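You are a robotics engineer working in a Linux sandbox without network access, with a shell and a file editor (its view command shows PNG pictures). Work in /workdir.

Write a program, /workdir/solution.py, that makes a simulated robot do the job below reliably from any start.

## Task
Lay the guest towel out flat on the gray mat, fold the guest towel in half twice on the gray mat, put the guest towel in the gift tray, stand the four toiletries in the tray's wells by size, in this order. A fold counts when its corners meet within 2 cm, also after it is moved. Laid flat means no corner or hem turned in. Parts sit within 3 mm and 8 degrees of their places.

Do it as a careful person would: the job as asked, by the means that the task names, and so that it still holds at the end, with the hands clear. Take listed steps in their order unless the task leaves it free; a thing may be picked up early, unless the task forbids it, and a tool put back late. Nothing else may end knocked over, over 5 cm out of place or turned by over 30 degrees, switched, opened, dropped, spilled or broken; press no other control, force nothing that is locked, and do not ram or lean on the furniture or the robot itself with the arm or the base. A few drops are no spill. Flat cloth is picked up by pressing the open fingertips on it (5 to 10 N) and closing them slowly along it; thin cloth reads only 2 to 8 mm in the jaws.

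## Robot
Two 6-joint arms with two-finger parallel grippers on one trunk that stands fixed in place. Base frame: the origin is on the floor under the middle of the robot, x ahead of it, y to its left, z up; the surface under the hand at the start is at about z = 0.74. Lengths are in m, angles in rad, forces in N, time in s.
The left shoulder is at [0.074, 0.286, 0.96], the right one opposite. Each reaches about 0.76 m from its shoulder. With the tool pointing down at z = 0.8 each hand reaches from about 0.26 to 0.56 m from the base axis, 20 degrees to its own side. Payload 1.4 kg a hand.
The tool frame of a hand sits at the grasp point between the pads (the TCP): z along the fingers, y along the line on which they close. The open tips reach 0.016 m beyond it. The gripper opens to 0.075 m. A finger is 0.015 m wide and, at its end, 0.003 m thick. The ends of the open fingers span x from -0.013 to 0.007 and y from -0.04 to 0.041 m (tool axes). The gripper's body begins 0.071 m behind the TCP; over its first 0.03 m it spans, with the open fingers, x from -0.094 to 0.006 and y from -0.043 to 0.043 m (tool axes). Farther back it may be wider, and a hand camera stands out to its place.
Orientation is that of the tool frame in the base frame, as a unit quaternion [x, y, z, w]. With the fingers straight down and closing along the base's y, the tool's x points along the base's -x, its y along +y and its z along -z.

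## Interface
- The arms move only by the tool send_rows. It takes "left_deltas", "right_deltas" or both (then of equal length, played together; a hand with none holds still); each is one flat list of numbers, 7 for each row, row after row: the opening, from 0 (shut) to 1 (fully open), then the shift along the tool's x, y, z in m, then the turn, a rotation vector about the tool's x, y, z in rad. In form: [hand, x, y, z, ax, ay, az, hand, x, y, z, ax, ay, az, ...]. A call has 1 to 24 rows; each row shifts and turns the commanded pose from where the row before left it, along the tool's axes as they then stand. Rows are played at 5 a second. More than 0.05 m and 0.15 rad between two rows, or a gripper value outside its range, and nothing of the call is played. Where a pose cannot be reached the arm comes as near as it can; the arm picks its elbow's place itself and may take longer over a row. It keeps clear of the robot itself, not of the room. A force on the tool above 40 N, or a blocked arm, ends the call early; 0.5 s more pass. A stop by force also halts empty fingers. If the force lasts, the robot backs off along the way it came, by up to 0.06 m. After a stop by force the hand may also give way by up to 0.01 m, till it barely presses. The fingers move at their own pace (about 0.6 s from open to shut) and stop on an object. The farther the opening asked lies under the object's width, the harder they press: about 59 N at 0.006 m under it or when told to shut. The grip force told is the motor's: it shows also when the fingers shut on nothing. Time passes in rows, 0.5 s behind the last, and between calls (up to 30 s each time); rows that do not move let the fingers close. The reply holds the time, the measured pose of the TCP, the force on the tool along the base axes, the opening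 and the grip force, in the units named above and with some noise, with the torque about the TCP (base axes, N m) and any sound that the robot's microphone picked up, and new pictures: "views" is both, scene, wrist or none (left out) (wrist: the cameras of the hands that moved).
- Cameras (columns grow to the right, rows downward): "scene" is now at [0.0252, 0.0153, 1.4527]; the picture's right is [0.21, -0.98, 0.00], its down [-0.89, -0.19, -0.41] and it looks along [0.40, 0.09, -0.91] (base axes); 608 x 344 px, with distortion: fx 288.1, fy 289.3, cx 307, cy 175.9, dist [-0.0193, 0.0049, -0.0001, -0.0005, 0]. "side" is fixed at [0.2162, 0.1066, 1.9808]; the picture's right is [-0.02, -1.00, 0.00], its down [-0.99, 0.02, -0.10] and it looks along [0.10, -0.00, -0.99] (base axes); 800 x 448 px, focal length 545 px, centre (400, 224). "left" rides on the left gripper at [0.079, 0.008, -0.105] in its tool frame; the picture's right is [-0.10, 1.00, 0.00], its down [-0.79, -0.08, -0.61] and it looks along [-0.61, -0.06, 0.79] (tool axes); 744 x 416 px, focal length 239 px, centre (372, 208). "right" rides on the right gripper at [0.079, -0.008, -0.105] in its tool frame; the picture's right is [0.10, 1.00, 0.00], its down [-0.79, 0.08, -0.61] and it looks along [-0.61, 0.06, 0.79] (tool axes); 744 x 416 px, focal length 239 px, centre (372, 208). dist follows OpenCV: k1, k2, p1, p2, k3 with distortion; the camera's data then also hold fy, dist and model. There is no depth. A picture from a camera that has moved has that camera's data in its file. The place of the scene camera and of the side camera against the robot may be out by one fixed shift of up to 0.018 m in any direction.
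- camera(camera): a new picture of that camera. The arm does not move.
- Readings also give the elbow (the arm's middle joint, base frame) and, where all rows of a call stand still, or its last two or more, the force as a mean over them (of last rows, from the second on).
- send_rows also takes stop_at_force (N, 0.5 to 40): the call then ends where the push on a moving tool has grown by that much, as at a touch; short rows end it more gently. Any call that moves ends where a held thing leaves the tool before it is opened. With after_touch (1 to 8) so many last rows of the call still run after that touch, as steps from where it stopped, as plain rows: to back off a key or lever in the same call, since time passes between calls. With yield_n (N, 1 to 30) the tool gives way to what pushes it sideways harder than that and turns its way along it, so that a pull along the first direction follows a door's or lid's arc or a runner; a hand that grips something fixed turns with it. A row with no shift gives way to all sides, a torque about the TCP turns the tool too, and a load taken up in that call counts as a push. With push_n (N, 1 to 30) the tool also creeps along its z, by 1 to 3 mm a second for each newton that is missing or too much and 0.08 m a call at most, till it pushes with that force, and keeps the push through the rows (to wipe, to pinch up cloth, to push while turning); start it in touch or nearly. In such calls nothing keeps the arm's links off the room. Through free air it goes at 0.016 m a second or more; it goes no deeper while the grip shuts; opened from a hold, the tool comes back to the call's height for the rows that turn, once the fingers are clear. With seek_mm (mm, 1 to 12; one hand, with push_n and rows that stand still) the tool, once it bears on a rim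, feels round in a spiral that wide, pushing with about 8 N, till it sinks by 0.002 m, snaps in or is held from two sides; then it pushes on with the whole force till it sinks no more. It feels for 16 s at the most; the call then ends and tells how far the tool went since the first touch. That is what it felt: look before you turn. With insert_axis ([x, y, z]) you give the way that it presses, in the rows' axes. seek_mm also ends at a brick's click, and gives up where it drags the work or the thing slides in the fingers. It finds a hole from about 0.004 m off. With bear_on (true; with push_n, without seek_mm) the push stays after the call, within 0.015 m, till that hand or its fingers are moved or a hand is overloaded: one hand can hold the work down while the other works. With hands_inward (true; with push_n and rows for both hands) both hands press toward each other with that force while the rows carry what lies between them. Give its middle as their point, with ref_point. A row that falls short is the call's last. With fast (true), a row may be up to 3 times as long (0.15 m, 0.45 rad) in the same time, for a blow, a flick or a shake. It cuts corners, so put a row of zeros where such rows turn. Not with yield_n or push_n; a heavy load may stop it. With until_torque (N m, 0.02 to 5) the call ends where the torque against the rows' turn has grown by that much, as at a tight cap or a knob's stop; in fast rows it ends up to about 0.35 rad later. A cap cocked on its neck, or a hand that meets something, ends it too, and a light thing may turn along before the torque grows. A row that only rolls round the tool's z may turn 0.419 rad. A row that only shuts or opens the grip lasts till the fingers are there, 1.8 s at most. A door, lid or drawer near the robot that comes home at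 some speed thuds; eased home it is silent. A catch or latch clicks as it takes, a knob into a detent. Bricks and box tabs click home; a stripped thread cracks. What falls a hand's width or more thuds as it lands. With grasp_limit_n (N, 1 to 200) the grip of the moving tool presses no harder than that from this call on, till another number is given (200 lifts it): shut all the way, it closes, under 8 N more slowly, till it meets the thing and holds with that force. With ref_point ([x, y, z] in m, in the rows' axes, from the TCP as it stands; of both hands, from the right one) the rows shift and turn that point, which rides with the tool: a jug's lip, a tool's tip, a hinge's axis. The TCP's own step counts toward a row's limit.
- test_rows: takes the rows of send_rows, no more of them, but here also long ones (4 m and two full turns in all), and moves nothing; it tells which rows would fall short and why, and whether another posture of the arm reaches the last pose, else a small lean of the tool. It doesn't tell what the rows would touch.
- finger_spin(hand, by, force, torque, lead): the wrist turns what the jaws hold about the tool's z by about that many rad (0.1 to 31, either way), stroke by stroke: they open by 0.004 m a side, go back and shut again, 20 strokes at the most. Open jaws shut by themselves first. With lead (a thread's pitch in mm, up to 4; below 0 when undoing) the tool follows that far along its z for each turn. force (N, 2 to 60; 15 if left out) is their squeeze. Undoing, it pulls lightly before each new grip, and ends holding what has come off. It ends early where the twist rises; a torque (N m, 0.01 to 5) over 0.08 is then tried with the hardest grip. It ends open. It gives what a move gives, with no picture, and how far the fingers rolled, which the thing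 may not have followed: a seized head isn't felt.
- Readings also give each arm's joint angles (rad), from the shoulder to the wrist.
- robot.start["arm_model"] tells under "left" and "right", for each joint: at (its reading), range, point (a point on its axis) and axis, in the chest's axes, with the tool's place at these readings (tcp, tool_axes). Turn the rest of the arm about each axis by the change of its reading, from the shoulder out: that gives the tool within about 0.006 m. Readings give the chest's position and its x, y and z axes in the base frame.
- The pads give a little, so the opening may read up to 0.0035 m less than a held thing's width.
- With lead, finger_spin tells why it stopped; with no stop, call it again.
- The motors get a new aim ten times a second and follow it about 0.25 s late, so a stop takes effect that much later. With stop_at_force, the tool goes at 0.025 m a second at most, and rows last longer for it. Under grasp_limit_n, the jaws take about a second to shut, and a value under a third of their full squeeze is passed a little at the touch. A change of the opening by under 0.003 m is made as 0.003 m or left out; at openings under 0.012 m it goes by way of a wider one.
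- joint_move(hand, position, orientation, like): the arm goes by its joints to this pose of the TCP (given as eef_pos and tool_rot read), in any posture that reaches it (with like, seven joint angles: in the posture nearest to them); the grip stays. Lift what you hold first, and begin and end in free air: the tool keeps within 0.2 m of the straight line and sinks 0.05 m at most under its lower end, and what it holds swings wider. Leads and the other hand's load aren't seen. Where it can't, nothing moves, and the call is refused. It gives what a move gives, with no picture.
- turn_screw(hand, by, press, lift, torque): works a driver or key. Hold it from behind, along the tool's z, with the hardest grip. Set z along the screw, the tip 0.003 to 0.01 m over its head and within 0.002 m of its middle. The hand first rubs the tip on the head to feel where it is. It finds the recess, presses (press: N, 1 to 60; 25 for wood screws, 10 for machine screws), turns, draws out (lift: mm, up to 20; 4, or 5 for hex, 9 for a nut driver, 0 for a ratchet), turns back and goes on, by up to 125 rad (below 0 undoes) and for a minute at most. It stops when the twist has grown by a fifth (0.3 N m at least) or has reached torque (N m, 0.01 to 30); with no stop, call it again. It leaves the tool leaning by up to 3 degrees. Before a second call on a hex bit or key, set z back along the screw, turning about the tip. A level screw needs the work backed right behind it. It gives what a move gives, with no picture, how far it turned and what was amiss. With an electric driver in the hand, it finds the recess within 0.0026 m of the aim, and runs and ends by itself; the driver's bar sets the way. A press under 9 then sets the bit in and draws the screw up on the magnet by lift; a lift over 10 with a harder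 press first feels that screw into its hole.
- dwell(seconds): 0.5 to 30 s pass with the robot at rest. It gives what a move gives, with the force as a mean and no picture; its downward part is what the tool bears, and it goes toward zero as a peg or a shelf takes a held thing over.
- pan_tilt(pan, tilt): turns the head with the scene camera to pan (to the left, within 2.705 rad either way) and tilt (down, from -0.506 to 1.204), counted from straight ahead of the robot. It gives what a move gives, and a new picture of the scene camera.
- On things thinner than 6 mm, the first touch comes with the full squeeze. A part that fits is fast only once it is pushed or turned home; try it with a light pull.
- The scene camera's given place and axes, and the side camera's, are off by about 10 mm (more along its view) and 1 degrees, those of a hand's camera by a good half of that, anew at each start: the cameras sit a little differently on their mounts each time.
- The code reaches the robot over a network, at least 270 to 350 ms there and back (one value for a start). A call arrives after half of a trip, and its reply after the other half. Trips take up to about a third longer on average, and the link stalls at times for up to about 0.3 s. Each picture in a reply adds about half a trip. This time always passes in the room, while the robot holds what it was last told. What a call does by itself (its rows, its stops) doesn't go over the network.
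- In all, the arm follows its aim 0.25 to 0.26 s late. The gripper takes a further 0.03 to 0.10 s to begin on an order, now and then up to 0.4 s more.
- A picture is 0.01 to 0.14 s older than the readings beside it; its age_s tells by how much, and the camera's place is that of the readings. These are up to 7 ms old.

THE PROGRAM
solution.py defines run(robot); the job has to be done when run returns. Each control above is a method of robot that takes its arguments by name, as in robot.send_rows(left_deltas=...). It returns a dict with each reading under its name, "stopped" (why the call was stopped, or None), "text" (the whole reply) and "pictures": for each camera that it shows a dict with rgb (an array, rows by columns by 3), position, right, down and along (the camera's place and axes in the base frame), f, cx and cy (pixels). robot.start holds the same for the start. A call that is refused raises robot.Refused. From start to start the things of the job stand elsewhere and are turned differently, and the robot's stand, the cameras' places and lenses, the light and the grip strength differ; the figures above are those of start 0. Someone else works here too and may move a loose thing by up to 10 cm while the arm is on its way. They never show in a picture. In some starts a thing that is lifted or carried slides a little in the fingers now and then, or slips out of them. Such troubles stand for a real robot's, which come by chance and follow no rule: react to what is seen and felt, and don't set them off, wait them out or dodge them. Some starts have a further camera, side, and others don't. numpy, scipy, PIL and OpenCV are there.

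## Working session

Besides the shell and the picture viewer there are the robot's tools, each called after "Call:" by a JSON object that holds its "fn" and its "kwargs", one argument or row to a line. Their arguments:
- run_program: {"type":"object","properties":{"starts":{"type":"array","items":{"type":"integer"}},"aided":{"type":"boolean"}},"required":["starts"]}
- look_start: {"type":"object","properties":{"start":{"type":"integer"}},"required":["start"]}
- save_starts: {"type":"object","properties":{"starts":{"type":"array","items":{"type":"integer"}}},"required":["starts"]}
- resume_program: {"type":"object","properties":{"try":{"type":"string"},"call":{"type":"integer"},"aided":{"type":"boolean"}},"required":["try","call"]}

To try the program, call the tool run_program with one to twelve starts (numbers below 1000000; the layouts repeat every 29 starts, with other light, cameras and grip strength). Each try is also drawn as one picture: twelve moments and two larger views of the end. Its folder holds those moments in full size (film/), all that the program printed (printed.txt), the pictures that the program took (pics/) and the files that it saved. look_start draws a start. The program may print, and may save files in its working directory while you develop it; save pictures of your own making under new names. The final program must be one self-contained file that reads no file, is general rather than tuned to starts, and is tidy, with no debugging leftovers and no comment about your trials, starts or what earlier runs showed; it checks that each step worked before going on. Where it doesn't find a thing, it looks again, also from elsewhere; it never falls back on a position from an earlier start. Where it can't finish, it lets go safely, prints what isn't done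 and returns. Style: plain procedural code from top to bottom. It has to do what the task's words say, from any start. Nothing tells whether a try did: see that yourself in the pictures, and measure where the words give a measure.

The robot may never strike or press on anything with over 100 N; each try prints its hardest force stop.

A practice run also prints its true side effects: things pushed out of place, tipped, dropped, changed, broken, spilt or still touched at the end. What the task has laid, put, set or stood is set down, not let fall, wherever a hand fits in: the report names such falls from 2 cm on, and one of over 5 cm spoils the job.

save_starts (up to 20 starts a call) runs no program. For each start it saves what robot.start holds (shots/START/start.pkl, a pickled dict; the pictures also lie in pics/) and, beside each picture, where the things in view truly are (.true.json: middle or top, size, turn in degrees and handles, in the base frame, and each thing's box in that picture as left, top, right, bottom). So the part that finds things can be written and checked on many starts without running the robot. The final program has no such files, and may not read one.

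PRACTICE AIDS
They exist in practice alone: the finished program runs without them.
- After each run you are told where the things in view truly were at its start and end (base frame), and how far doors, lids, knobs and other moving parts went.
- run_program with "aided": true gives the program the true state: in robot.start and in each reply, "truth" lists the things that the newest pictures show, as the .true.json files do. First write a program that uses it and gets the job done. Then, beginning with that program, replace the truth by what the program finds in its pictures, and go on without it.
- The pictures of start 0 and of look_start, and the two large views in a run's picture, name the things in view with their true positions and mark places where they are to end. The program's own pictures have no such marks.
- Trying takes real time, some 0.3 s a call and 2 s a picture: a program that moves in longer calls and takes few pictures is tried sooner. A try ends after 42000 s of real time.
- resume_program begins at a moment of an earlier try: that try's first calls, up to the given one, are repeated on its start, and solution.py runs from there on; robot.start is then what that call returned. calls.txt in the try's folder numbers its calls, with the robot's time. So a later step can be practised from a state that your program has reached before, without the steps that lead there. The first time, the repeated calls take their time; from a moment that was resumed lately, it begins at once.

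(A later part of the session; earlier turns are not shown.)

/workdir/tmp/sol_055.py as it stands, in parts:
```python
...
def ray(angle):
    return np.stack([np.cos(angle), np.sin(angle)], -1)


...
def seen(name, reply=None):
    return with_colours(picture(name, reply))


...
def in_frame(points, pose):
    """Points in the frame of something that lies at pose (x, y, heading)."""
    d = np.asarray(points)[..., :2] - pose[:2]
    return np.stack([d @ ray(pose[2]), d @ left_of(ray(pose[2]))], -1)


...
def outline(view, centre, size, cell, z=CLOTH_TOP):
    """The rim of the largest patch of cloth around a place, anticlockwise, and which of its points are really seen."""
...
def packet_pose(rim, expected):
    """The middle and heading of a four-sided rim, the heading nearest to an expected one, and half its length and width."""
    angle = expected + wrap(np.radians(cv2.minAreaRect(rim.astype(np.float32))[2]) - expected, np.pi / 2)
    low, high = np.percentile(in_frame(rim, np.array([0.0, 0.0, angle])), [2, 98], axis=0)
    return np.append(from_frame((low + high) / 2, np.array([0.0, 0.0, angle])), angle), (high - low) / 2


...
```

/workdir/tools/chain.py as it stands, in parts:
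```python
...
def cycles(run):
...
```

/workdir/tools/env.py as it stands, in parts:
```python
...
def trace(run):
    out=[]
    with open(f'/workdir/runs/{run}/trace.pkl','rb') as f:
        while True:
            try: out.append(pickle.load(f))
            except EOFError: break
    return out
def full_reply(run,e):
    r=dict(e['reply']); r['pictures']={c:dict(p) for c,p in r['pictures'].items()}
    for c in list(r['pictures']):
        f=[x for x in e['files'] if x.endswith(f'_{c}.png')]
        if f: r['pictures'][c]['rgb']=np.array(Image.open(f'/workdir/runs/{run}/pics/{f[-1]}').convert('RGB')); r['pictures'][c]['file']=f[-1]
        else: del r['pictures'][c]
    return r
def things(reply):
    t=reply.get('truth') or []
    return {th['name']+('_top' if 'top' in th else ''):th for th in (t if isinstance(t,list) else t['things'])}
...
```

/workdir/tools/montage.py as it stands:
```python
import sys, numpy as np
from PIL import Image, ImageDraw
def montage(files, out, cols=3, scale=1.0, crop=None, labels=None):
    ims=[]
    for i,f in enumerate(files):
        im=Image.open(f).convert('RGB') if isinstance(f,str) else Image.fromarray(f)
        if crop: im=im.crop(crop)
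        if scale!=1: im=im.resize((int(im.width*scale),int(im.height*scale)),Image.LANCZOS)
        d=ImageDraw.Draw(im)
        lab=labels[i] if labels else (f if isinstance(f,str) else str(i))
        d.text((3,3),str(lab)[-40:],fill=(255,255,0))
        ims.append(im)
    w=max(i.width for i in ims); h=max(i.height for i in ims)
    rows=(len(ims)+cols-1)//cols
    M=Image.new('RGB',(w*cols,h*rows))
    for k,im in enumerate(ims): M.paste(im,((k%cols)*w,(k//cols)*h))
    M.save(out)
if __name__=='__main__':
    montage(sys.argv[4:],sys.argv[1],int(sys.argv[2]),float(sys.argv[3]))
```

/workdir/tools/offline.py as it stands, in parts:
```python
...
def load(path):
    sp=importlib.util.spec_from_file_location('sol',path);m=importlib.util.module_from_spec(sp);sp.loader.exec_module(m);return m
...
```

View /workdir/runs/055_start10156/film.png

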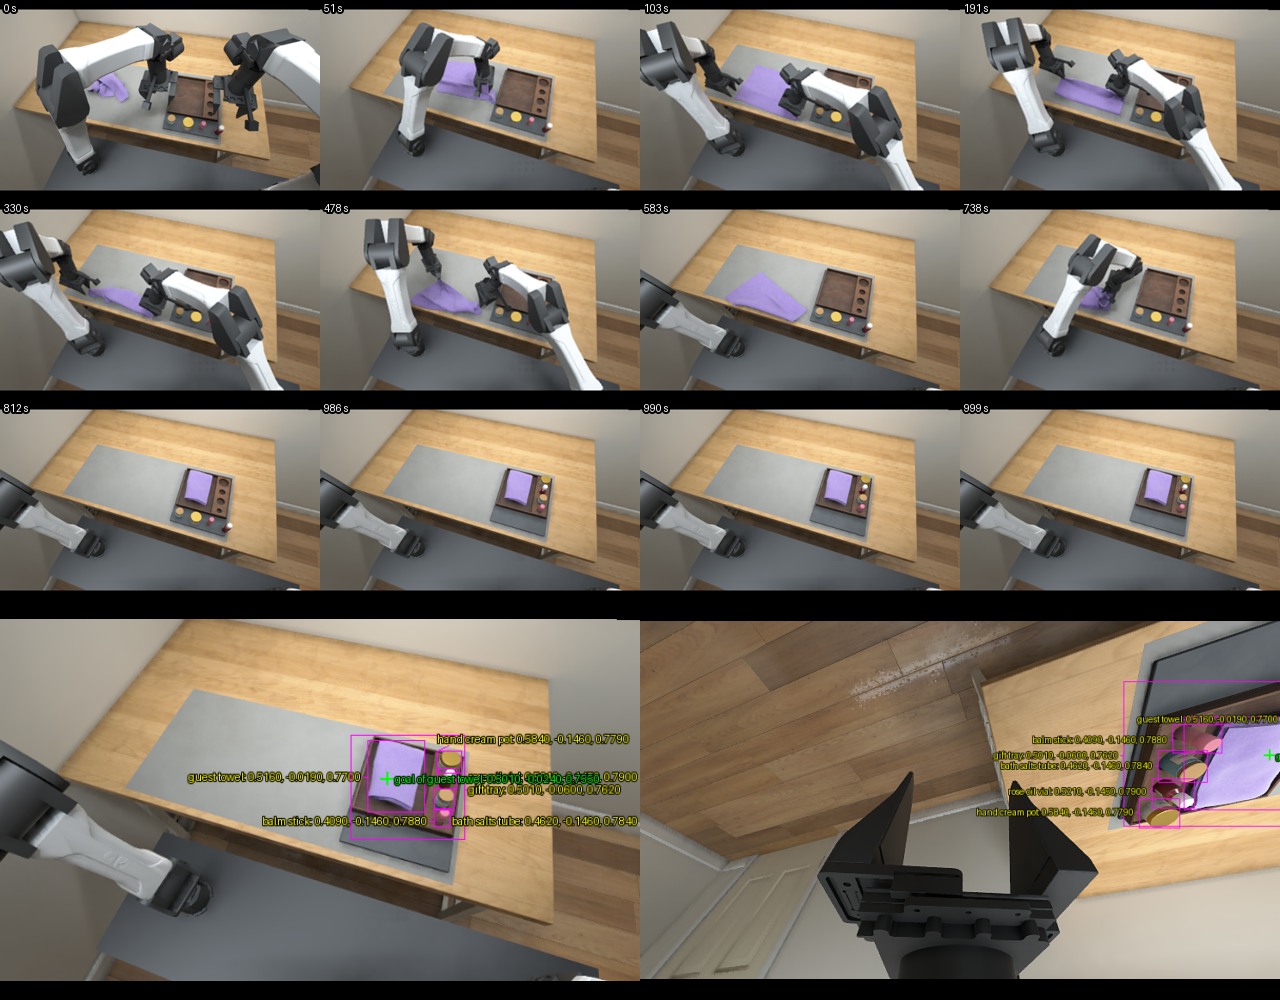

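```bash
cd /workdir && P=runs/055_start10156/pics; python tools/montage.py tmp/m1.png 3 0.85 $P/{328,329,330,337,338,339,342,347,368}_left.png; grep -n "def peek_at_stack" -A45 src/*.py | cut -d- -f3- | head -150
```

```text
src/g_towel.py:196:def peek_at_stack(corner, axes, z):
    """Look down on stacked corners with a hand's camera; returns what corner_stack tells, or None."""
    middle, options = corner - 0.01 * axes.sum(0), []
    for hand in [h for h in HANDS if length(middle - arm_base(h)) < 0.68]:
        for extra, eye in ((0.0, (0.02, 0.02, 0.16)), (0.5, (0.02, 0.02, 0.19)), (0.6, (-0.01, 0.03, 0.17)), (0.6, (0.03, -0.01, 0.17))):
            goal, cost = peek_pose(hand, at(middle + eye[:2] @ axes, z + eye[2]), at(middle, z))
            options.append((cost + extra + 2 * length(middle - arm_base(hand)) + 0.3 * (hand == "right"), hand, goal))
    for cost, hand, goal in sorted(options, key=lambda option: option[0])[:4]:
        park([other for other in HANDS if other != hand])
        if cost < 12 and travel({hand: goal}, JAW, "wrist"):
            found = corner_stack(seen(hand), corner, axes, z)
            dev_stack(found, corner, axes, cost)
            if found:
                return found
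    return None
```

View /workdir/tmp/m1.png

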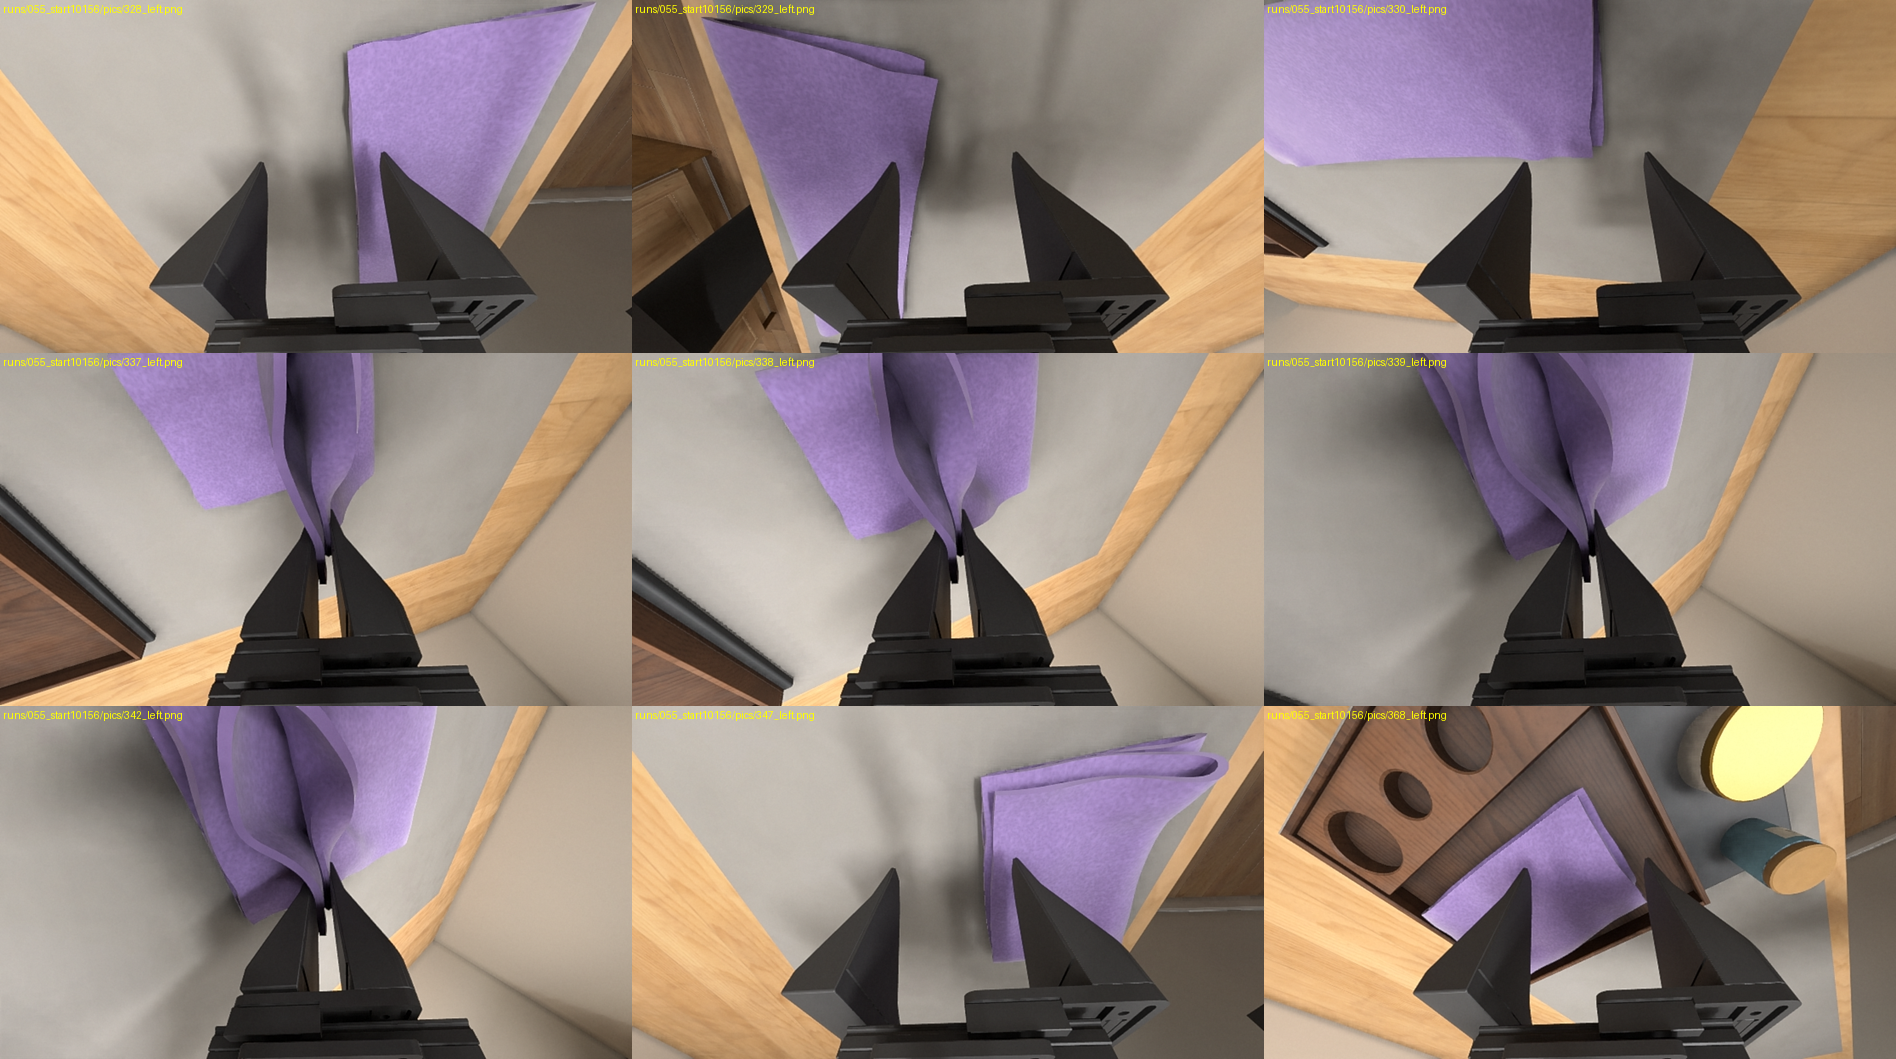

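```bash
cd /workdir && cat tmp/carries.py | head -60; grep -n "def towel_outline" -A32 src/g_towel.py | cut -d- -f2-; grep -n "def packet_pose" -A14 src/*.py | cut -d- -f3-; grep -n "PACKET_HALF *[,=].*np" src/*.py; ls runs | cut -d_ -f1 | uniq -c | tail -28 | tr '\n' ' '; cat tools/env.py
```

```text
import sys,re,glob,numpy as np; sys.path.insert(0,'tools')
from chain import cycles
f=lambda v:' '.join('%+.1f'%x for x in np.ravel(v))
for run in sys.argv[1:]:
  for c in cycles(run):
    st=c['st']
    if 'tray' not in st: continue
    L=open(f"runs/{run}_start{c['start']}/log.txt").read().split('\n')
    n=0; rdy=None; info=[]
    for l in L:
        m=re.match(r'  #(\d+) t=([\d.]+)',l)
        if m: n=int(m[1]); t=float(m[2]); continue
        m=re.match(r'\[(\d+)\] (.*)',l)
        if not m or not c['t']<=int(m[1])<=st['tray']['t']: continue
        if m[2].startswith('STATE ready'): rdy=(n,int(m[1]))
        if m[2].startswith('carry'): info=[m[2]]
        if info and m[2].startswith(('drift','closed','slip')): info.append(m[2])
    pre=[st[k] for k in('fold2','stroke','slide','again') if k in st]; pre=max(pre,key=lambda s:s['t'] if s['t']<st['tray']['t'] else -1)
    d=st['tray']['o']-pre['o']
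    if len(info)<2: continue
    v=[np.array(x.split(),float) for x in re.findall(r'\[(.*?)\]',info[0])]
    sp=np.array(re.findall(r'\[(.*?)\]',info[1])[-1].split(),float); o=sp-[.06,.3 if c['carry'][0]=='l' else -.3]
    ask=(v[0][0]-np.arctan2(o[1],o[0])+np.pi)%(2*np.pi)-np.pi
    w=info[0].split(']')[2].split()
    print(run,c['start'],int(c['start'])%29,rdy,c['carry'],'r%.2f ask%+.1f tilt%+.2f'%(np.hypot(*o),ask,v[0][1]),'| etilt%+.2f cant%.2f sl%s'%(v[1][1],float(w[0]),w[1]),'| w',c.get('hang'),'al',f(d[:,0]),'ac',f(d[:,1]),'z%.1f'%st['tray']['z'].max(),'span%.1f'%st['tray']['span'])
59:def towel_outline(thick=0.004):
    """The rim of the towel, which lies so thick, and which of its points are really seen; looks from elsewhere if it has to."""
    for view in other_views():
        rim, shown = outline(view, state["mat"][:2], 0.6, 0.002, MAT_TOP + thick)
        if rim is not None:
            state["view"], floor = view, ground(rim.mean(0))
            return (rim, shown) if floor == MAT_TOP else outline(view, state["mat"][:2], 0.6, 0.002, floor + thick)
    raise LookupError("the towel is not to be seen")


def drift(view, rim, spot, size, z=CLOTH_TOP):
    """How far a hand camera sees the cloth around a spot shifted from this rim; None where they don't match."""
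    near, shown = outline(view, spot, size + 0.03, 0.0015, z)
    near = [] if near is None else near[shown & (length(near - spot) < size)]
    if len(near) < 15:
        return None
    tree, shift = cKDTree(np.vstack([rim, (rim + np.roll(rim, 1, 0)) / 2])), np.zeros(2)
    for cell, blur in ((0.003, 0.005), (0.0005, 0.003)):
        shifts = shift + plan_grid(cell, [-6 * cell] * 2, [6.5 * cell] * 2).reshape(-1, 2)
        match = np.exp(-0.5 * (tree.query(near - shifts[:, None])[0] / blur) ** 2).mean(1)
        shift = shifts[np.argmax(match - (length(shifts) / 0.05) ** 2)]
    return shift if match.max() > 0.35 else None


def bow(rim, a, b):
    """How far the rim strays from the straight line between two of its points."""
    first, last = (np.argmin(length(rim - p)) for p in (a, b))
    between = np.roll(rim, -first, 0)[:(last - first) % len(rim) + 1]
    return np.abs((between - a) @ left_of(unit(b - a))).max()


def line_strength(view, rim, a, b):
    """How clearly a picture shows an edge on the cloth that runs about from one place to another."""
src/g_towel.py:149:def packet_pose(rim, expected):
    """The middle and heading of a four-sided rim, the heading nearest to an expected one, and half its length and width."""
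    angle = expected + wrap(np.radians(cv2.minAreaRect(rim.astype(np.float32))[2]) - expected, np.pi / 2)
    low, high = np.percentile(in_frame(rim, np.array([0.0, 0.0, angle])), [2, 98], axis=0)
    return np.append(from_frame((low + high) / 2, np.array([0.0, 0.0, angle])), angle), (high - low) / 2


def steps_along(light):
    """How sharply a picture changes from row to row, along the straight piece that shows it best."""
    v, u = np.meshgrid(np.arange(-14, 15), np.arange(-14, 15))
    found = []
    for slope in np.linspace(-0.6, 0.6, 11):
        across, along = u * np.cos(slope) + v * np.sin(slope), v * np.cos(slope) - u * np.sin(slope)
        odd = across * np.exp(-0.5 * (across / 1.2) ** 2 - 0.5 * (along / 6) ** 2)
        found.append(np.abs(cv2.filter2D(light, -1, (2 * odd / np.abs(odd).sum()).astype(np.float32))))
src/i_fold.py:6:STRIP_HALF, PACKET_HALF = np.array([0.185, 0.062]), np.array([0.101, 0.07])
     12 028      12 029      12 030      12 031      12 032      12 033      12 034      12 035      12 036      12 037      12 038       1 039       1 040       1 041       1 042       1 043       1 044       1 045       1 046       1 047       1 048       1 049       1 050       1 051       1 052       1 053       1 054      12 055 import sys,os,glob,pickle,json,numpy as np
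sys.path.insert(0,'/workdir/tools')
from PIL import Image
from montage import montage
import viz
def load_src(*names,g=None):
    for n in names: exec(compile(open(f'/workdir/src/{n}.py').read(),n,'exec'),g)
def trace(run):
    out=[]
    with open(f'/workdir/runs/{run}/trace.pkl','rb') as f:
        while True:
            try: out.append(pickle.load(f))
            except EOFError: break
    return out
def full_reply(run,e):
    r=dict(e['reply']); r['pictures']={c:dict(p) for c,p in r['pictures'].items()}
    for c in list(r['pictures']):
        f=[x for x in e['files'] if x.endswith(f'_{c}.png')]
        if f: r['pictures'][c]['rgb']=np.array(Image.open(f'/workdir/runs/{run}/pics/{f[-1]}').convert('RGB')); r['pictures'][c]['file']=f[-1]
        else: del r['pictures'][c]
    return r
def things(reply):
    t=reply.get('truth') or []
    return {th['name']+('_top' if 'top' in th else ''):th for th in (t if isinstance(t,list) else t['things'])}
np.set_printoptions(precision=4,suppress=True,linewidth=200)
def draw_edges(g,view,rows,window=3,im=None):
    import cv2
    im=view['rgb'].copy() if im is None else im
    px,n,off,w,inv=g['find_edges'](view,rows,window)
    for p,o,ww,i in zip(px,off,w,inv):
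        if i>0: cv2.circle(im,tuple(p.round().astype(int)),1,(0,255,0) if ww>0.3 and abs(o)<1.5 else (255,255,0) if ww>0.3 else (255,0,0),-1)
    return im
```

```bash
cd /workdir && cat tools/chain.py; cat src/i_fold.py | sed -n '/^def packet_grip/,$p'
```

```text
# true corner offsets (cm) per fold cycle. strip: top rel. bottom (al outward, ac outward) at L and R; packet: layers 2,3,4 rel. the bottom one
import re,glob,sys,numpy as np,pickle
def cycles(run):
  out=[]
  for d in sorted(glob.glob(f'/workdir/runs/{run}_start*')):
    try: L=[l for l in open(d+'/log.txt') if not l.startswith('  #')]
    except: continue
    cur=None; hd=None; last=None
    for l in L:
        m=re.match(r'\[(\d+)\] packet \[(.*?)\] \[(.*?)\]',l)
        if m: hd=float(m[2].split()[2]); half=np.array(m[3].split(),float)
        if '] FLAT' in l: cur=dict(start=d.split('start')[-1],run=run,t=int(l[1:l.index(']')]),strip=[],stacks=[],st={}); out.append(cur); continue
        if cur is None: continue
        m=re.match(r'\[(\d+)\] (fold1|fold2|after \w+) TOWEL (\[\[.*?\]\]) open \S+ top (\S+)',l)
        if m and not cur.get('over'):
            c=np.array(eval(m[3]))*100; a=np.array([np.cos(hd),np.sin(hd)]); M=np.array([a,[-a[1],a[0]]]).T
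            if m[2]=='fold1':
                if 'fold2' in cur['st']: cur['over']=1; continue
                y=np.argsort(c[:,1]); R=y[:2][np.argsort(c[y[:2],2])]; Lf=y[2:][np.argsort(c[y[2:],2])]
                if 'order' not in cur: cur['order']=[R[0],R[1],Lf[1],Lf[0]]
                c=c[cur['order']]; cur['R']=(c[1]-c[0])[:2]@M; cur['L']=(c[2]-c[3])[:2]@M*[-1,1]
            elif 'order' in cur:
                c=c[cur['order']]; k=m[2].replace('after ','')
                if k=='fold2' and k in cur['st']: k='again'
                if k in cur['st'] and k!='again': k+='2'
                cur['st'][k]=dict(o=(c[1:,:2]-c[0,:2])@M,z=c[:,2]-c[:,2].min(),span=np.linalg.norm(c[:,None,:2]-c[:,:2],axis=-1).max(),half=half,t=int(m[1]),c=c/100); last=k
        m=re.match(r'\[\d+\] STRIP (\S+) (\S+)',l)
        if m: cur['strip'].append((float(m[1]),float(m[2].replace('None','nan'))))
        m=re.match(r'\[\d+\] (FOLD|TRAY|CHANCE) ([\d.inf]+)',l)
        if m and last in cur['st']: cur['st'][last]['meas']=float(m[2])*100
        m=re.match(r'\[\d+\] carry (\w+) (\S+)',l)
        if m and 'carry' not in cur: cur['carry']=m[1][0]+m[2]
        m=re.match(r'\[\d+\] hanging (\S+)',l)
        if m and 'hang' not in cur: cur['hang']=float(m[1])*1000
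        if 'STATE askew' in l or 'STATE anyhow' in l: cur['over']=1
  return out
f=lambda v:' '.join('%+.1f'%x for x in np.ravel(v))
if __name__=='__main__':
  for run in sys.argv[1:]:
    for c in cycles(run):
        if 'R' not in c: continue
        print(c['start'],c['t'],'R',f(c['R']),'L',f(c['L']),'m',' '.join('%.0f/%.1f'%(w*1000,s*100) for w,s in c['strip']),c.get('carry',''),c.get('hang',''))
        for k,s in c['st'].items():
            if k in('fold2','stroke','slide','tray','nudge'): print('      %-6s al %s ac %s z%.1f span %.1f'%(k,f(s['o'][:,0]),f(s['o'][:,1]),s['z'].max(),s['span']),'m%.1f'%s['meas'] if 'meas' in s else '')
def packet_grip(make, pose, half, side, floor):
    """A grip on the folded towel's open end; its frame's x runs to that end, and the corners lie to the left."""
    grip = make(from_frame(half - [0, 0.035], pose), -ray(pose[2]), side, 0.06 if make is clamp else 0.047, 4, play=0.1, floor=floor)
    if floor > MAT_TOP:
        grip["jaw"] = grip["depth"] + 0.008
    return {**grip, "pose": pose, "hang": 2 * half[0] - 0.07, "cant": 0.75}


def laying_packet(end):
    """The track that brushes the hanging packet down, and slants the fingers so that they can slip out."""
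    hang, cant = end["hang"], end["cant"]
    return laying(end, hang, 0.01)[:2] + [hover(end, hang - 0.07, hang - 0.05, 0.7 * cant), hover(end, 0.0, 0.03, cant)]


def strain(hand, grip):
    """What a grip on all layers costs a hand: it holds them best upright, within easy reach, and closing across its arm."""
    out = grip["spot"] - arm_base(hand)
    askew = abs(wrap(grip["yaw"] - heading(out)))
    return fit_turn(hand, grip) + 3 * abs(grip["turn"][1]) + 3 * max(length(out) - 0.42, 0) + 0.1 * askew + 1.2 * max(askew - 0.6, 0)


def landing_strain(hand, end):
    """Choose the hand's tilt and cant for laying the packet down; tells what they cost."""
    options = []
    for tilt in (0.0, 0.12, -0.12, 0.25, -0.25):
        cant, lack = slant_for(hand, {**end, "turn": (end["yaw"], tilt, 0.0)}, 0.02, STEEP, end["cant"], 0.036)
        options.append((4 * abs(tilt) + 6 * max(0.72 - cant, 0) + 10 * (lack > 0) + lack, tilt, cant))
    cost, tilt, cant = min(options)
    end.update(turn=np.array([end["yaw"], tilt, 0.0]), cant=cant)
    if cost < 12:
        cost += max(eased(hand, tip, wish, 0.008)[1] for tip, wish in laying_packet(end))
    return cost + 2 * max(length(end["spot"] - arm_base(hand)) - 0.42, 0)


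def landings(half, goals, floor):
    """For each hand and each side of its jaws, the cheapest way to lay the packet down at one of the goals."""
    found = []
    for hand in HANDS:
        for side in (1, -1):
            ends = [packet_grip(landing, goal, half, side, floor) for goal in goals]
            costs = [landing_strain(hand, end) for end in ends]
            found.append((min(costs) + 0.8 * (side < 0), hand, ends[np.argmin(costs)]))
    log("landings", [(round(float(c), 2), h, e["side"], round(float(e["cant"]), 2), round(float(e["pose"][2]), 2)) for c, h, e in found])
    return sorted(found, key=lambda option: option[0])


def plan_carry(pose, half, options):
    """The cheapest way from a pose to one of the landings: its cost, the hand, and the two grips."""
    plans = []
    for cost, hand, end in options:
        grip = packet_grip(clamp, pose, half, end["side"], ground(pose[:2]))
        plans.append((cost + strain(hand, grip), hand, grip, end))
    return min(plans, key=lambda plan: plan[0])


def tray_poses(half):
    """The two ways in which the folded towel can lie in the tray's compartment, with the spare length at its open end.

    They allow for the way it hangs aslant from a grip near its corners."""
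    middle = from_frame(COMPARTMENT, state["tray"])
    lead = np.array([0.006 - np.clip(0.107 - half[0], 0, 0.015), -0.011])
    return [np.append(from_frame(lead, np.append(middle, lie)), lie + 0.17) for lie in state["tray"][2] + np.array([0.5, -0.5]) * np.pi]


def handy_pose(pose, half, options):
    """A pose on the mat, near this one, from which the folded towel goes best to one of the landings, and what that costs."""
    found = [(np.inf, pose)]
    for turned in -np.array([0.5, 0.65, 0.8, 1.0, 1.15, 1.35, 1.5]) * np.pi:
        goals = [np.append(spot, state["place"][2] + turned) for spot in from_frame(plan_grid(0.03, (0.08, -0.16), (0.21, 0.15)).reshape(-1, 2), state["place"])]
        edges = np.array([from_frame(box_points([*-half, 0], [*half, 0], (5, 5, 1))[:, :2], goal) for goal in goals])
        free = (room_around(edges).min(1) > 0.035) & (box_distance(in_frame(edges, state["mat"]), MAT).max(1) < -0.01)
        for cost, hand, end in options[:2]:
            grips = [packet_grip(clamp, goal, half, end["side"], MAT_TOP) for goal in np.array(goals)[free]]
            prices = [3 * max(abs(length(grip["spot"] - arm_base(hand)) - 0.355) - 0.045, 0) + 3 * max(0.3 - grip["spot"][0], 0)
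                      + length(grip["pose"][:2] - pose[:2]) + 0.1 * abs(wrap(grip["pose"][2] - pose[2])) for grip in grips]
            found += [(cost + prices[k] + strain(hand, grips[k]), grips[k]["pose"]) for k in np.argsort(prices)[:12:3]]
    log("handy", min(found, key=lambda option: option[0]))
    return min(found, key=lambda option: option[0])[::-1]


def follow_tray(end):
    """Shift a landing in the tray with the tray, if the head's picture shows that it has been moved."""
    before, tray = state["tray"], tray_near(without_load(look("scene")))
    log("tray now", None if tray is None else tray - before)
    if tray is not None and 0.015 < length(tray[:2] - before[:2]) < 0.13 and abs(wrap(tray[2] - before[2])) < 0.5:
        note_tray(tray)
        turned = wrap(tray[2] - before[2])
        end.update(spot=from_frame(in_frame(end["spot"], before), tray), inward=ray(heading(end["inward"]) + turned), turn=end["turn"] + [turned, 0, 0])


def carry_packet(hand, grip, end):
    """Hang the folded towel up by its gripped end, and lay it down as the end grip tells; returns whether it got there.

    It isn't taken to the tray when a layer has left the jaws. The fingers leave along their own length, which smooths the lowest layer."""
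    tw("nipped")
    hang, (top, wish) = end["hang"], laying_packet(end)[0]
    passed = np.linspace(grip["spot"] + grip["inward"] * 0.8 * hang, top[:2], 20)
    under = [solid[3] for solid in state["solids"].values() if box_distance(in_frame(passed, solid[0]), solid[1]).min() < 0.13]
    high = max(max(under + [MAT_TOP]) + hang + 0.04, top[2])
    stops = (0.005, 0.04, 0.6), (0.25 * hang, 0.7 * hang, 0.4), (0.7 * hang, hang + 0.02, 0.2), (0.8 * hang, high - grip["floor"], 0.0)
    if not carry({hand: [hover(grip, *stop) for stop in stops]}, 0.03):
        return False
    log("hanging", grip_width(hand))
    if end["floor"] > MAT_TOP and not holding(hand, FOUR_LAYERS):
        return False
    first, places = aimed_angles(hand), sweep(hand, aimed_tip(hand), at(top, high), 4)
    if not carry({hand: [(place, first + (unwound(hand, top, wish) - first) * k / 4) for k, place in enumerate(places)]}, 0.04):
        return False
    if end["floor"] > MAT_TOP:
        follow_tray(end)
    track = laying_packet(end)
    if not carry({hand: track[:1] * 4}, 0.03, DEV_BOTH):
        return False
    tw("over4")
    if not carry({hand: track}, 0.022):
        return False
    settle({hand: air_step(hand, *track[-1])[:2]}, 0.004, 1)
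    state["whole"], state["open"] = holding(hand, FOUR_LAYERS), heading(-end["inward"])
    slip_out(hand, end, 0.013, STEEP, 0.02)
    return True
```

```bash
cd /workdir && cat > tmp/wid.py <<'E'
import sys; sys.path.insert(0,'/workdir/tools')
from offline import *
import env,chain,cv2
from multiprocessing import Pool
m=load('/workdir/tmp/sol_055.py'); S=m.state
def one(job):
    run,start,cs=job; name=f'{run}_start{start}'; tr=env.trace(name); out=[]
    for c in cs:
        s=c['st']['tray']
        es=[e for e in tr if 'scene' in e['reply']['pictures'] and abs(e['reply']['time_s']-s['t'])<1.01]
        if not es: continue
        e=es[-1]; S.clear(); S.update(e['st']); S['reply']=env.full_reply(name,e)
        v=m.seen('scene'); rim,shown=m.outline(v,S['mat'][:2],0.6,0.002,m.FLOOR+0.016)
        if rim is None: continue
        cc=s['c']; mid=rim.mean(0); o=cc[:,:2].mean(0)-mid
        ang=min(S['tray'][2]+np.array([.5,-.5])*np.pi,key=lambda a:-(m.ray(a)@o))
        pose,half=m.packet_pose(rim,ang); loc=m.in_frame(rim,pose); tc=m.in_frame(cc,pose)
        prof=[]
        for a in np.array([0.02,0.04,0.07,0.1,0.13,0.16]):
            sel=np.abs(loc[:,0]-(half[0]-a))<0.006; prof.append(np.ptp(loc[sel,1]) if sel.sum()>1 else np.nan)
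        lens=[]
        for a in (0.02,0.06,0.1):
            sel=np.abs(loc[:,1]-(half[1]-a))<0.006; lens.append(np.ptp(loc[sel,0]) if sel.sum()>1 else np.nan)
        out.append(dict(run=run,start=start,t=s['t'],half=half,prof=np.array(prof),lens=np.array(lens),tc=tc,span=s['span'],loc=loc,z=s['z'],ang=ang,carry=c.get('carry')))
    return out
jobs=[]
for run in ['%03d'%k for k in range(28,39)]:
    by={}
    for c in chain.cycles(run):
        if 'tray' in c['st']: by.setdefault(c['start'],[]).append(c)
    jobs+=[(run,s,cs) for s,cs in by.items()]
with Pool(4) as p: R=sum(p.map(one,jobs),[])
pickle.dump(R,open('/workdir/tmp/wid.pkl','wb')); print(len(R))
E
nproc; time python tmp/wid.py; python - <<'E'
import pickle,numpy as np
R=pickle.load(open('/workdir/tmp/wid.pkl','rb'))
R=[r for r in R if r['z'].max()<2.6 and r['span']<4]
R.sort(key=lambda r:r['tc'][:,1].max()-r['tc'][0,1])
for r in R: print(r['run'],r['start'],'hid0 ac %.1f al %.1f'%(100*(r['tc'][:,1].max()-r['tc'][0,1]),100*(r['tc'][:,0].max()-r['tc'][0,0])),'span %.1f'%r['span'],'w',(r['prof']*100).round(1),'l',(r['lens']*100).round(1))
E
```

```text
2AttributeError: 'NoneType' object has no attribute 'cos'

The above exception was the direct cause of the following exception:

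Traceback (most recent call last):
  File "/workdir/tmp/wid.py", line 29, in <module>
    for c in chain.cycles(run):
             ~~~~~~~~~~~~^^^^^
  File "/workdir/tools/chain.py", line 16, in cycles
    c=np.array(eval(m[3]))*100; a=np.array([np.cos(hd),np.sin(hd)]); M=np.array([a,[-a[1],a[0]]]).T
                                            ~~~~~~^^^^
TypeError: loop of ufunc does not support argument 0 of type NoneType which has no callable cos method

real	0m0.416s
user	0m0.542s
sys	0m0.065s
Traceback (most recent call last):
  File "<stdin>", line 2, in <module>
FileNotFoundError: [Errno 2] No such file or directory: '/workdir/tmp/wid.pkl'
```

```bash
cd /workdir && python - <<'E'
s=open('tmp/wid.py').read()
s=s.replace("""    for c in chain.cycles(run):
""","""    try: cy=chain.cycles(run)
    except Exception as e: print(run,'skip'); continue
    for c in cy:
""").replace('Pool(4)','Pool(2)')
open('tmp/wid.py','w').write(s)
E
time python tmp/wid.py; python - <<'E'
import pickle,numpy as np
R=pickle.load(open('/workdir/tmp/wid.pkl','rb'))
R=[r for r in R if r['z'].max()<2.6 and r['span']<4]
R.sort(key=lambda r:r['tc'][:,1].max()-r['tc'][0,1])
for r in R: print(r['run'],r['start'],'hid0 ac %.1f al %.1f'%(100*(r['tc'][:,1].max()-r['tc'][0,1]),100*(r['tc'][:,0].max()-r['tc'][0,0])),'span %.1f'%r['span'],'w',(r['prof']*100).round(1),'l',(r['lens']*100).round(1))
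E
```

```text
028 skip
029 skip
030 skipmultiprocessing.pool.RemoteTraceback: 
"""
Traceback (most recent call last):
  File "/workdir/tmp/wid.py", line 10, in one
    es=[e for e in tr if 'scene' in e['reply']['pictures'] and abs(e['reply']['time_s']-s['t'])<1.01]
                                                                   ~~~~~~~~~~^^^^^^^^^^
KeyError: 'time_s'
"""

The above exception was the direct cause of the following exception:

Traceback (most recent call last):
  File "/workdir/tmp/wid.py", line 34, in <module>
    with Pool(2) as p: R=sum(p.map(one,jobs),[])
                             ~~~~~^^^^^^^^^^
KeyError: 'time_s'

real	0m0.731s
user	0m0.966s
sys	0m0.123s
Traceback (most recent call last):
  File "<stdin>", line 2, in <module>
FileNotFoundError: [Errno 2] No such file or directory: '/workdir/tmp/wid.pkl'
```

```bash
cd /workdir && python - <<'E'
s=open('tmp/wid.py').read()
s=s.replace("tr=env.trace(name); out=[]","tr=env.trace(name); out=[]\n    for a,b in zip(tr,tr[1:]): b['reply']={**a['reply'],**b['reply']}")
open('tmp/wid.py','w').write(s)
E
time python tmp/wid.py; python - <<'E'
import pickle,numpy as np
R=pickle.load(open('/workdir/tmp/wid.pkl','rb'))
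R=[r for r in R if r['z'].max()<2.6 and r['span']<4]
R.sort(key=lambda r:r['tc'][:,1].max()-r['tc'][0,1])
for r in R: print(r['run'],r['start'],'hid0 ac %.1f al %.1f'%(100*(r['tc'][:,1].max()-r['tc'][0,1]),100*(r['tc'][:,0].max()-r['tc'][0,0])),'span %.1f'%r['span'],'w',(r['prof']*100).round(1),'l',(r['lens']*100).round(1))
E
```

```text
028 skip
029 skip
030 skip
66
033 3818 hid0 ac 0.0 al 2.4 span 2.8 w [13.6 13.8 14.4 14.4 14.2 14.2] l [21.  20.4 19.6]
036 4682 hid0 ac 0.0 al 0.7 span 1.1 w [13.4 13.6 13.5 13.5 13.3 13.4] l [20.2 19.8 19.3]
038 5210 hid0 ac 0.1 al 1.3 span 1.6 w [13.8 13.8 13.6 13.4 13.6 13.6] l [20.4 20.2 19.8]
038 5210 hid0 ac 0.2 al 1.0 span 1.0 w [12.8 13.  12.8 13.2 13.4 13.4] l [20.5 20.3 19.8]
034 4005 hid0 ac 0.3 al 2.5 span 2.5 w [13.2 13.4 13.6 13.6 13.6 13.6] l [20.8 20.4 19.6]
034 3973 hid0 ac 0.4 al 1.6 span 1.6 w [12.8 13.  12.8 13.  13.2 13.6] l [19.8 19.  18.8]
038 5089 hid0 ac 0.4 al 0.1 span 2.0 w [12.6 13.1 13.3 13.9 14.1 13.9] l [19.5 19.9 19.4]
035 4301 hid0 ac 0.4 al 1.4 span 1.4 w [13.  13.  13.4 13.4 13.2 13.8] l [19.6 19.6 18.6]
036 4809 hid0 ac 0.4 al 0.0 span 1.4 w [13.1 13.7 13.9 14.1 14.2 14.1] l [20.3 19.8 19.2]
036 4839 hid0 ac 0.5 al 1.1 span 1.2 w [14.8 14.5 14.3 14.4 14.4 15. ] l [19.1 19.3 19.1]
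034 3941 hid0 ac 0.5 al 2.4 span 2.4 w [12.5 12.7 13.1 13.4 13.5 14. ] l [21.2 20.2 19.9]
032 3447 hid0 ac 0.6 al 1.3 span 2.2 w [15.6 15.6 15.1 15.2 15.1 14.4] l [19.7 19.8 19.7]
035 4301 hid0 ac 0.6 al 2.2 span 2.9 w [12.6 12.8 13.  13.3 13.6 13.7] l [20.7 20.6 19.3]
034 4104 hid0 ac 0.6 al 2.0 span 2.1 w [12.  12.5 13.4 13.8 14.  13.9] l [20.9 19.8 19.5]
035 4489 hid0 ac 0.7 al 2.4 span 2.5 w [12.1 12.4 13.  13.5 13.6 13.7] l [20.4 19.8 19.5]
035 4459 hid0 ac 0.7 al 0.7 span 1.7 w [12.6 13.4 13.5 13.6 13.6 13.8] l [20.6 20.3 18.9]
035 4332 hid0 ac 0.7 al 1.9 span 2.1 w [12.3 12.9 13.5 13.8 14.2 14.5] l [20.5 20.4 20.7]
033 3511 hid0 ac 0.7 al 1.8 span 1.8 w [12.1 12.4 12.7 13.  13.  13.3] l [20.1 19.8 18.9]
034 3849 hid0 ac 0.8 al 2.6 span 2.8 w [11.6 12.4 13.1 13.7 13.6 13.5] l [21.2 20.1 19.3]
033 3634 hid0 ac 0.8 al 2.0 span 2.0 w [13.4 13.2 13.2 13.2 13.3 13.7] l [20.6 20.3 20.1]
036 4585 hid0 ac 0.8 al 0.8 span 1.1 w [12.7 12.9 13.1 13.3 13.5 13.8] l [19.7 19.1 19.2]
035 4396 hid0 ac 0.9 al 0.4 span 1.6 w [12.8 13.6 13.5 13.7 13.8 14.1] l [20.4 20.1 19.2]
036 4524 hid0 ac 1.0 al 0.9 span 1.2 w [13.  13.2 13.2 13.4 13.5 13.8] l [19.4 19.  19.4]
038 5042 hid0 ac 1.0 al 1.5 span 1.7 w [12.7 12.7 12.9 13.9 15.1 15.2] l [19.6 19.4 19. ]
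034 3941 hid0 ac 1.0 al 1.2 span 1.7 w [12.8 13.4 13.3 13.5 13.7 14.1] l [20.  20.1 19.4]
035 4521 hid0 ac 1.2 al 2.2 span 2.4 w [10.6 11.3 12.2 13.  13.4 13.6] l [21.1 20.6 18.7]
035 4210 hid0 ac 1.2 al 0.7 span 1.5 w [13.7 13.7 13.4 12.9 12.9 13.3] l [20.  19.7 19.1]
035 4210 hid0 ac 1.2 al 1.7 span 2.2 w [13.1 13.5 13.5 13.3 13.1 13.3] l [20.6 20.2 19.5]
038 4940 hid0 ac 1.5 al 0.3 span 1.5 w [15.4 15.2 14.6 14.  14.  14.6] l [18.6 18.8 19.2]
033 3695 hid0 ac 1.5 al 2.6 span 2.6 w [12.2 12.8 12.4 12.8 12.8 13.2] l [21.  20.2 19.2]
035 4178 hid0 ac 1.5 al 0.5 span 1.9 w [12.9 13.4 13.4 13.3 13.3 13.7] l [19.9 19.6 18.7]
033 3634 hid0 ac 1.6 al 2.3 span 2.4 w [13.3 13.4 13.4 13.7 13.8 14. ] l [20.  19.6 19.6]
034 3973 hid0 ac 1.6 al 2.2 span 2.4 w [13.2 13.1 13.5 13.7 13.8 13.9] l [19.9 19.6 19.3]
036 4713 hid0 ac 1.7 al 0.8 span 1.7 w [13.5 13.7 14.  14.2 13.9 14.2] l [19.9 19.5 19.1]
035 4489 hid0 ac 1.7 al 0.4 span 1.9 w [12.7 13.  12.8 13.1 13.3 13.6] l [20.2 19.6 19.2]
033 3573 hid0 ac 1.7 al 2.4 span 2.6 w [12.5 12.5 13.1 13.5 13.5 13.7] l [20.3 19.8 19.2]
034 3941 hid0 ac 2.0 al 2.3 span 2.6 w [12.4 12.7 13.3 13.4 13.2 13.4] l [20.3 19.8 19.5]
032 3352 hid0 ac 2.0 al 1.9 span 3.4 w [13.4 14.  14.  14.  13.8 14. ] l [20.8 20.8 21.2]
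032 3227 hid0 ac 2.0 al 0.8 span 2.1 w [13.1 13.4 13.4 13.7 13.8 13.8] l [19.9 19.5 18.9]
032 3132 hid0 ac 2.6 al 0.0 span 3.0 w [12.8 13.3 13.7 14.3 14.2 13.9] l [20.1 20.1 18.8]
032 3384 hid0 ac 3.1 al 1.2 span 3.2 w [12.7 13.1 13.4 13.9 13.9 14.7] l [20.4 20.5 20.8]
real	0m4.509s
user	0m6.868s
sys	0m0.747s
```

```bash
cd /workdir && for r in $(ls runs | cut -d_ -f1 | uniq); do n=$(cat runs/${r}_*/log.txt 2>/dev/null | grep -c '\] well .*TRUE'); [ "$n" != 0 ] && echo -n "$r:$n "; done; echo; f=$(grep -l '\] well .*TRUE' runs/038*/log.txt | head -1); grep -n -B3 -A22 -m1 '\] bring' $f | cut -c1-220; python - <<E
import sys; sys.path.insert(0,'tools'); import env
tr=env.trace("$f".split('/')[1]); e=[e for e in tr if e['reply'].get('truth')][-3]; print(env.things(e['reply']).get('gift tray')); print(env.things(e['reply']).get('balm stick')); print(e['st'].keys())
E
```

```text
022:192 023:216 025:34 032:55 036:96 038:47 
1387-  #721 t=1826.6 real=5341 send_rows {'grasp_limit_n': 40.0, 'right_deltas': 3, 'views': 'wrist'} r [0.321, -0.1787, 0.7836] F[2.9, 1.8, 1.0] w0.05 g39.8   ['765_right.png']
1388-[1827] gripped 0.05 39.8 [ 0.0006 -0.0005 -0.0003]
1389-[1827] held pot [0.0173 0.0007 0.034 ] [-0.5793  0.0014 -0.8151] 0.76 off [-2.7 -2.2  4.9] tilt 2/0
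1390:[1827] bring 0.8719534902376486 16
1391-  #722 t=1832.8 real=5351 send_rows {'right_deltas': 24, 'views': 'wrist'} r [0.5009, 0.0717, 0.8445] F[1.8, 1.3, 3.0] w0.0496 g39.4   ['766_right.png']
1392-[1833] held pot [0.0162 0.0012 0.0346] [-0.5729  0.001  -0.8196] 0.65 off [-2.9 -0.9 -4.1] tilt 0/2
1393-[1833] tray [-0.0041  0.0015 -0.0055 -0.0026  0.0084 -0.0111] [[134.     128.7451]]
1394-[1833] well [ 0.0016 -0.0006  0.0344] 0.01 TRUE [-1.3 -1.8] z 0.808 tilt 2
1395-  #723 t=1835.8 real=5356 send_rows {'right_deltas': 8, 'views': 'wrist'} r [0.499, 0.0727, 0.8093] F[-2.5, -1.2, 1.1] w0.05 g39.6   ['767_right.png']
1396-[1836] held pot [0.0174 0.0009 0.0334] [-0.5789  0.0019 -0.8154] 0.63 off [-3.5 -4.7 -3.8] tilt 1/2
1397-[1836] tray [ 0.0002 -0.0018 -0.002  -0.0025  0.0088 -0.0092] [[96.     90.1894]]
1398-[1836] well [-0.0031  0.0003 -0.0005] 0.01 TRUE [-4.3  1.2] z 0.772 tilt 2
1399-  #724 t=1838.8 real=5361 send_rows {'right_deltas': 8, 'views': 'wrist'} r [0.5017, 0.0721, 0.8084] F[-0.8, -1.5, 0.1] w0.05 g39.9   ['768_right.png']
1400-[1839] held pot [0.0178 0.0008 0.0329] [-0.5805  0.0019 -0.8143] 0.63 off [-3.1 -4.8 -3.5] tilt 0/2
1401-[1839] tray [ 0.0002  0.0002 -0.0013 -0.0024  0.0083 -0.0091] [[95.     89.9749]]
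1402-[1839] well [-0.0009 -0.0009 -0.0014] 0.01 TRUE [-2.3  0.2] z 0.771 tilt 2
1403-  #725 t=1842.7 real=5367 send_rows {'push_n': 6.0, 'insert_axis': [0.5901373053567117, -0.0033429800117420762, 0.807295971320903], 'right_deltas': 12} r [0.5023, 0.0734, 0.7896] F[-8.7, -5.8, 6.2] w0.0496 g40.0   [
1404-[1843] sunk [-0.0005  0.0001 -0.0015] [-8.7, -5.8, 6.2] TRUE [-1.3  0.2] z 0.755 tilt 0
1405-  #726 t=1846.0 real=5371 send_rows {'grasp_limit_n': 200, 'right_deltas': 11, 'views': 'wrist'} r [0.5035, 0.074, 0.8429] F[9.9, 7.5, -1.4] w0.0748 g0.1   ['770_right.png']
1406-[1846] tray [ 0.0004  0.0013  0.0001 -0.0017  0.0071 -0.01  ] [[103.      97.5738]]
1407-[1846] in well pot [ 0.0038  0.0036 -0.0038] 0.5672666050506057 TRUE [-0.3  0.2] z 0.755 tilt 0
1408-[1846] DONE pot
1409-[1846] plan tube (np.float64(1.3173321016182946), 'right', np.float64(0.4), array([ 0.5084, -0.0417,  0.7565]))
1410-  #727 t=1849.3 real=5374 send_rows {'right_deltas': 9, 'fast': True, 'views': 'wrist'} r [0.2286, 0.0233, 0.86] F[0.0, -0.7, 3.1] w0.0748 g0.0   ['771_right.png']
1411-[1849] close tube 1.09 2 0.79 off [-3.6  1.5  3. ] tilt 1/0
1412-  #728 t=1853.1 real=5378 send_rows {'right_deltas': 9, 'fast': True, 'views': 'wrist'} r [0.2297, 0.0286, 0.8294] F[-1.3, -0.5, 2.7] w0.0748 g0.0   ['772_right.png']
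{'name': 'gift tray', 'centre': [0.426, -0.005, 0.762], 'size': [0.254, 0.24, 0.024], 'yaw': 2.0, 'tilt': 0, 'foot_top_z': [0.75, 0.774]}
{'name': 'balm stick', 'centre': [0.515, -0.093, 0.788], 'size': [0.022, 0.022, 0.066], 'yaw': -152.0, 'tilt': 0, 'foot_top_z': [0.755, 0.821]}
dict_keys(['error', 'head', 'cast', 'mat', 'mount', 'tray', 'solids', 'things'])
```

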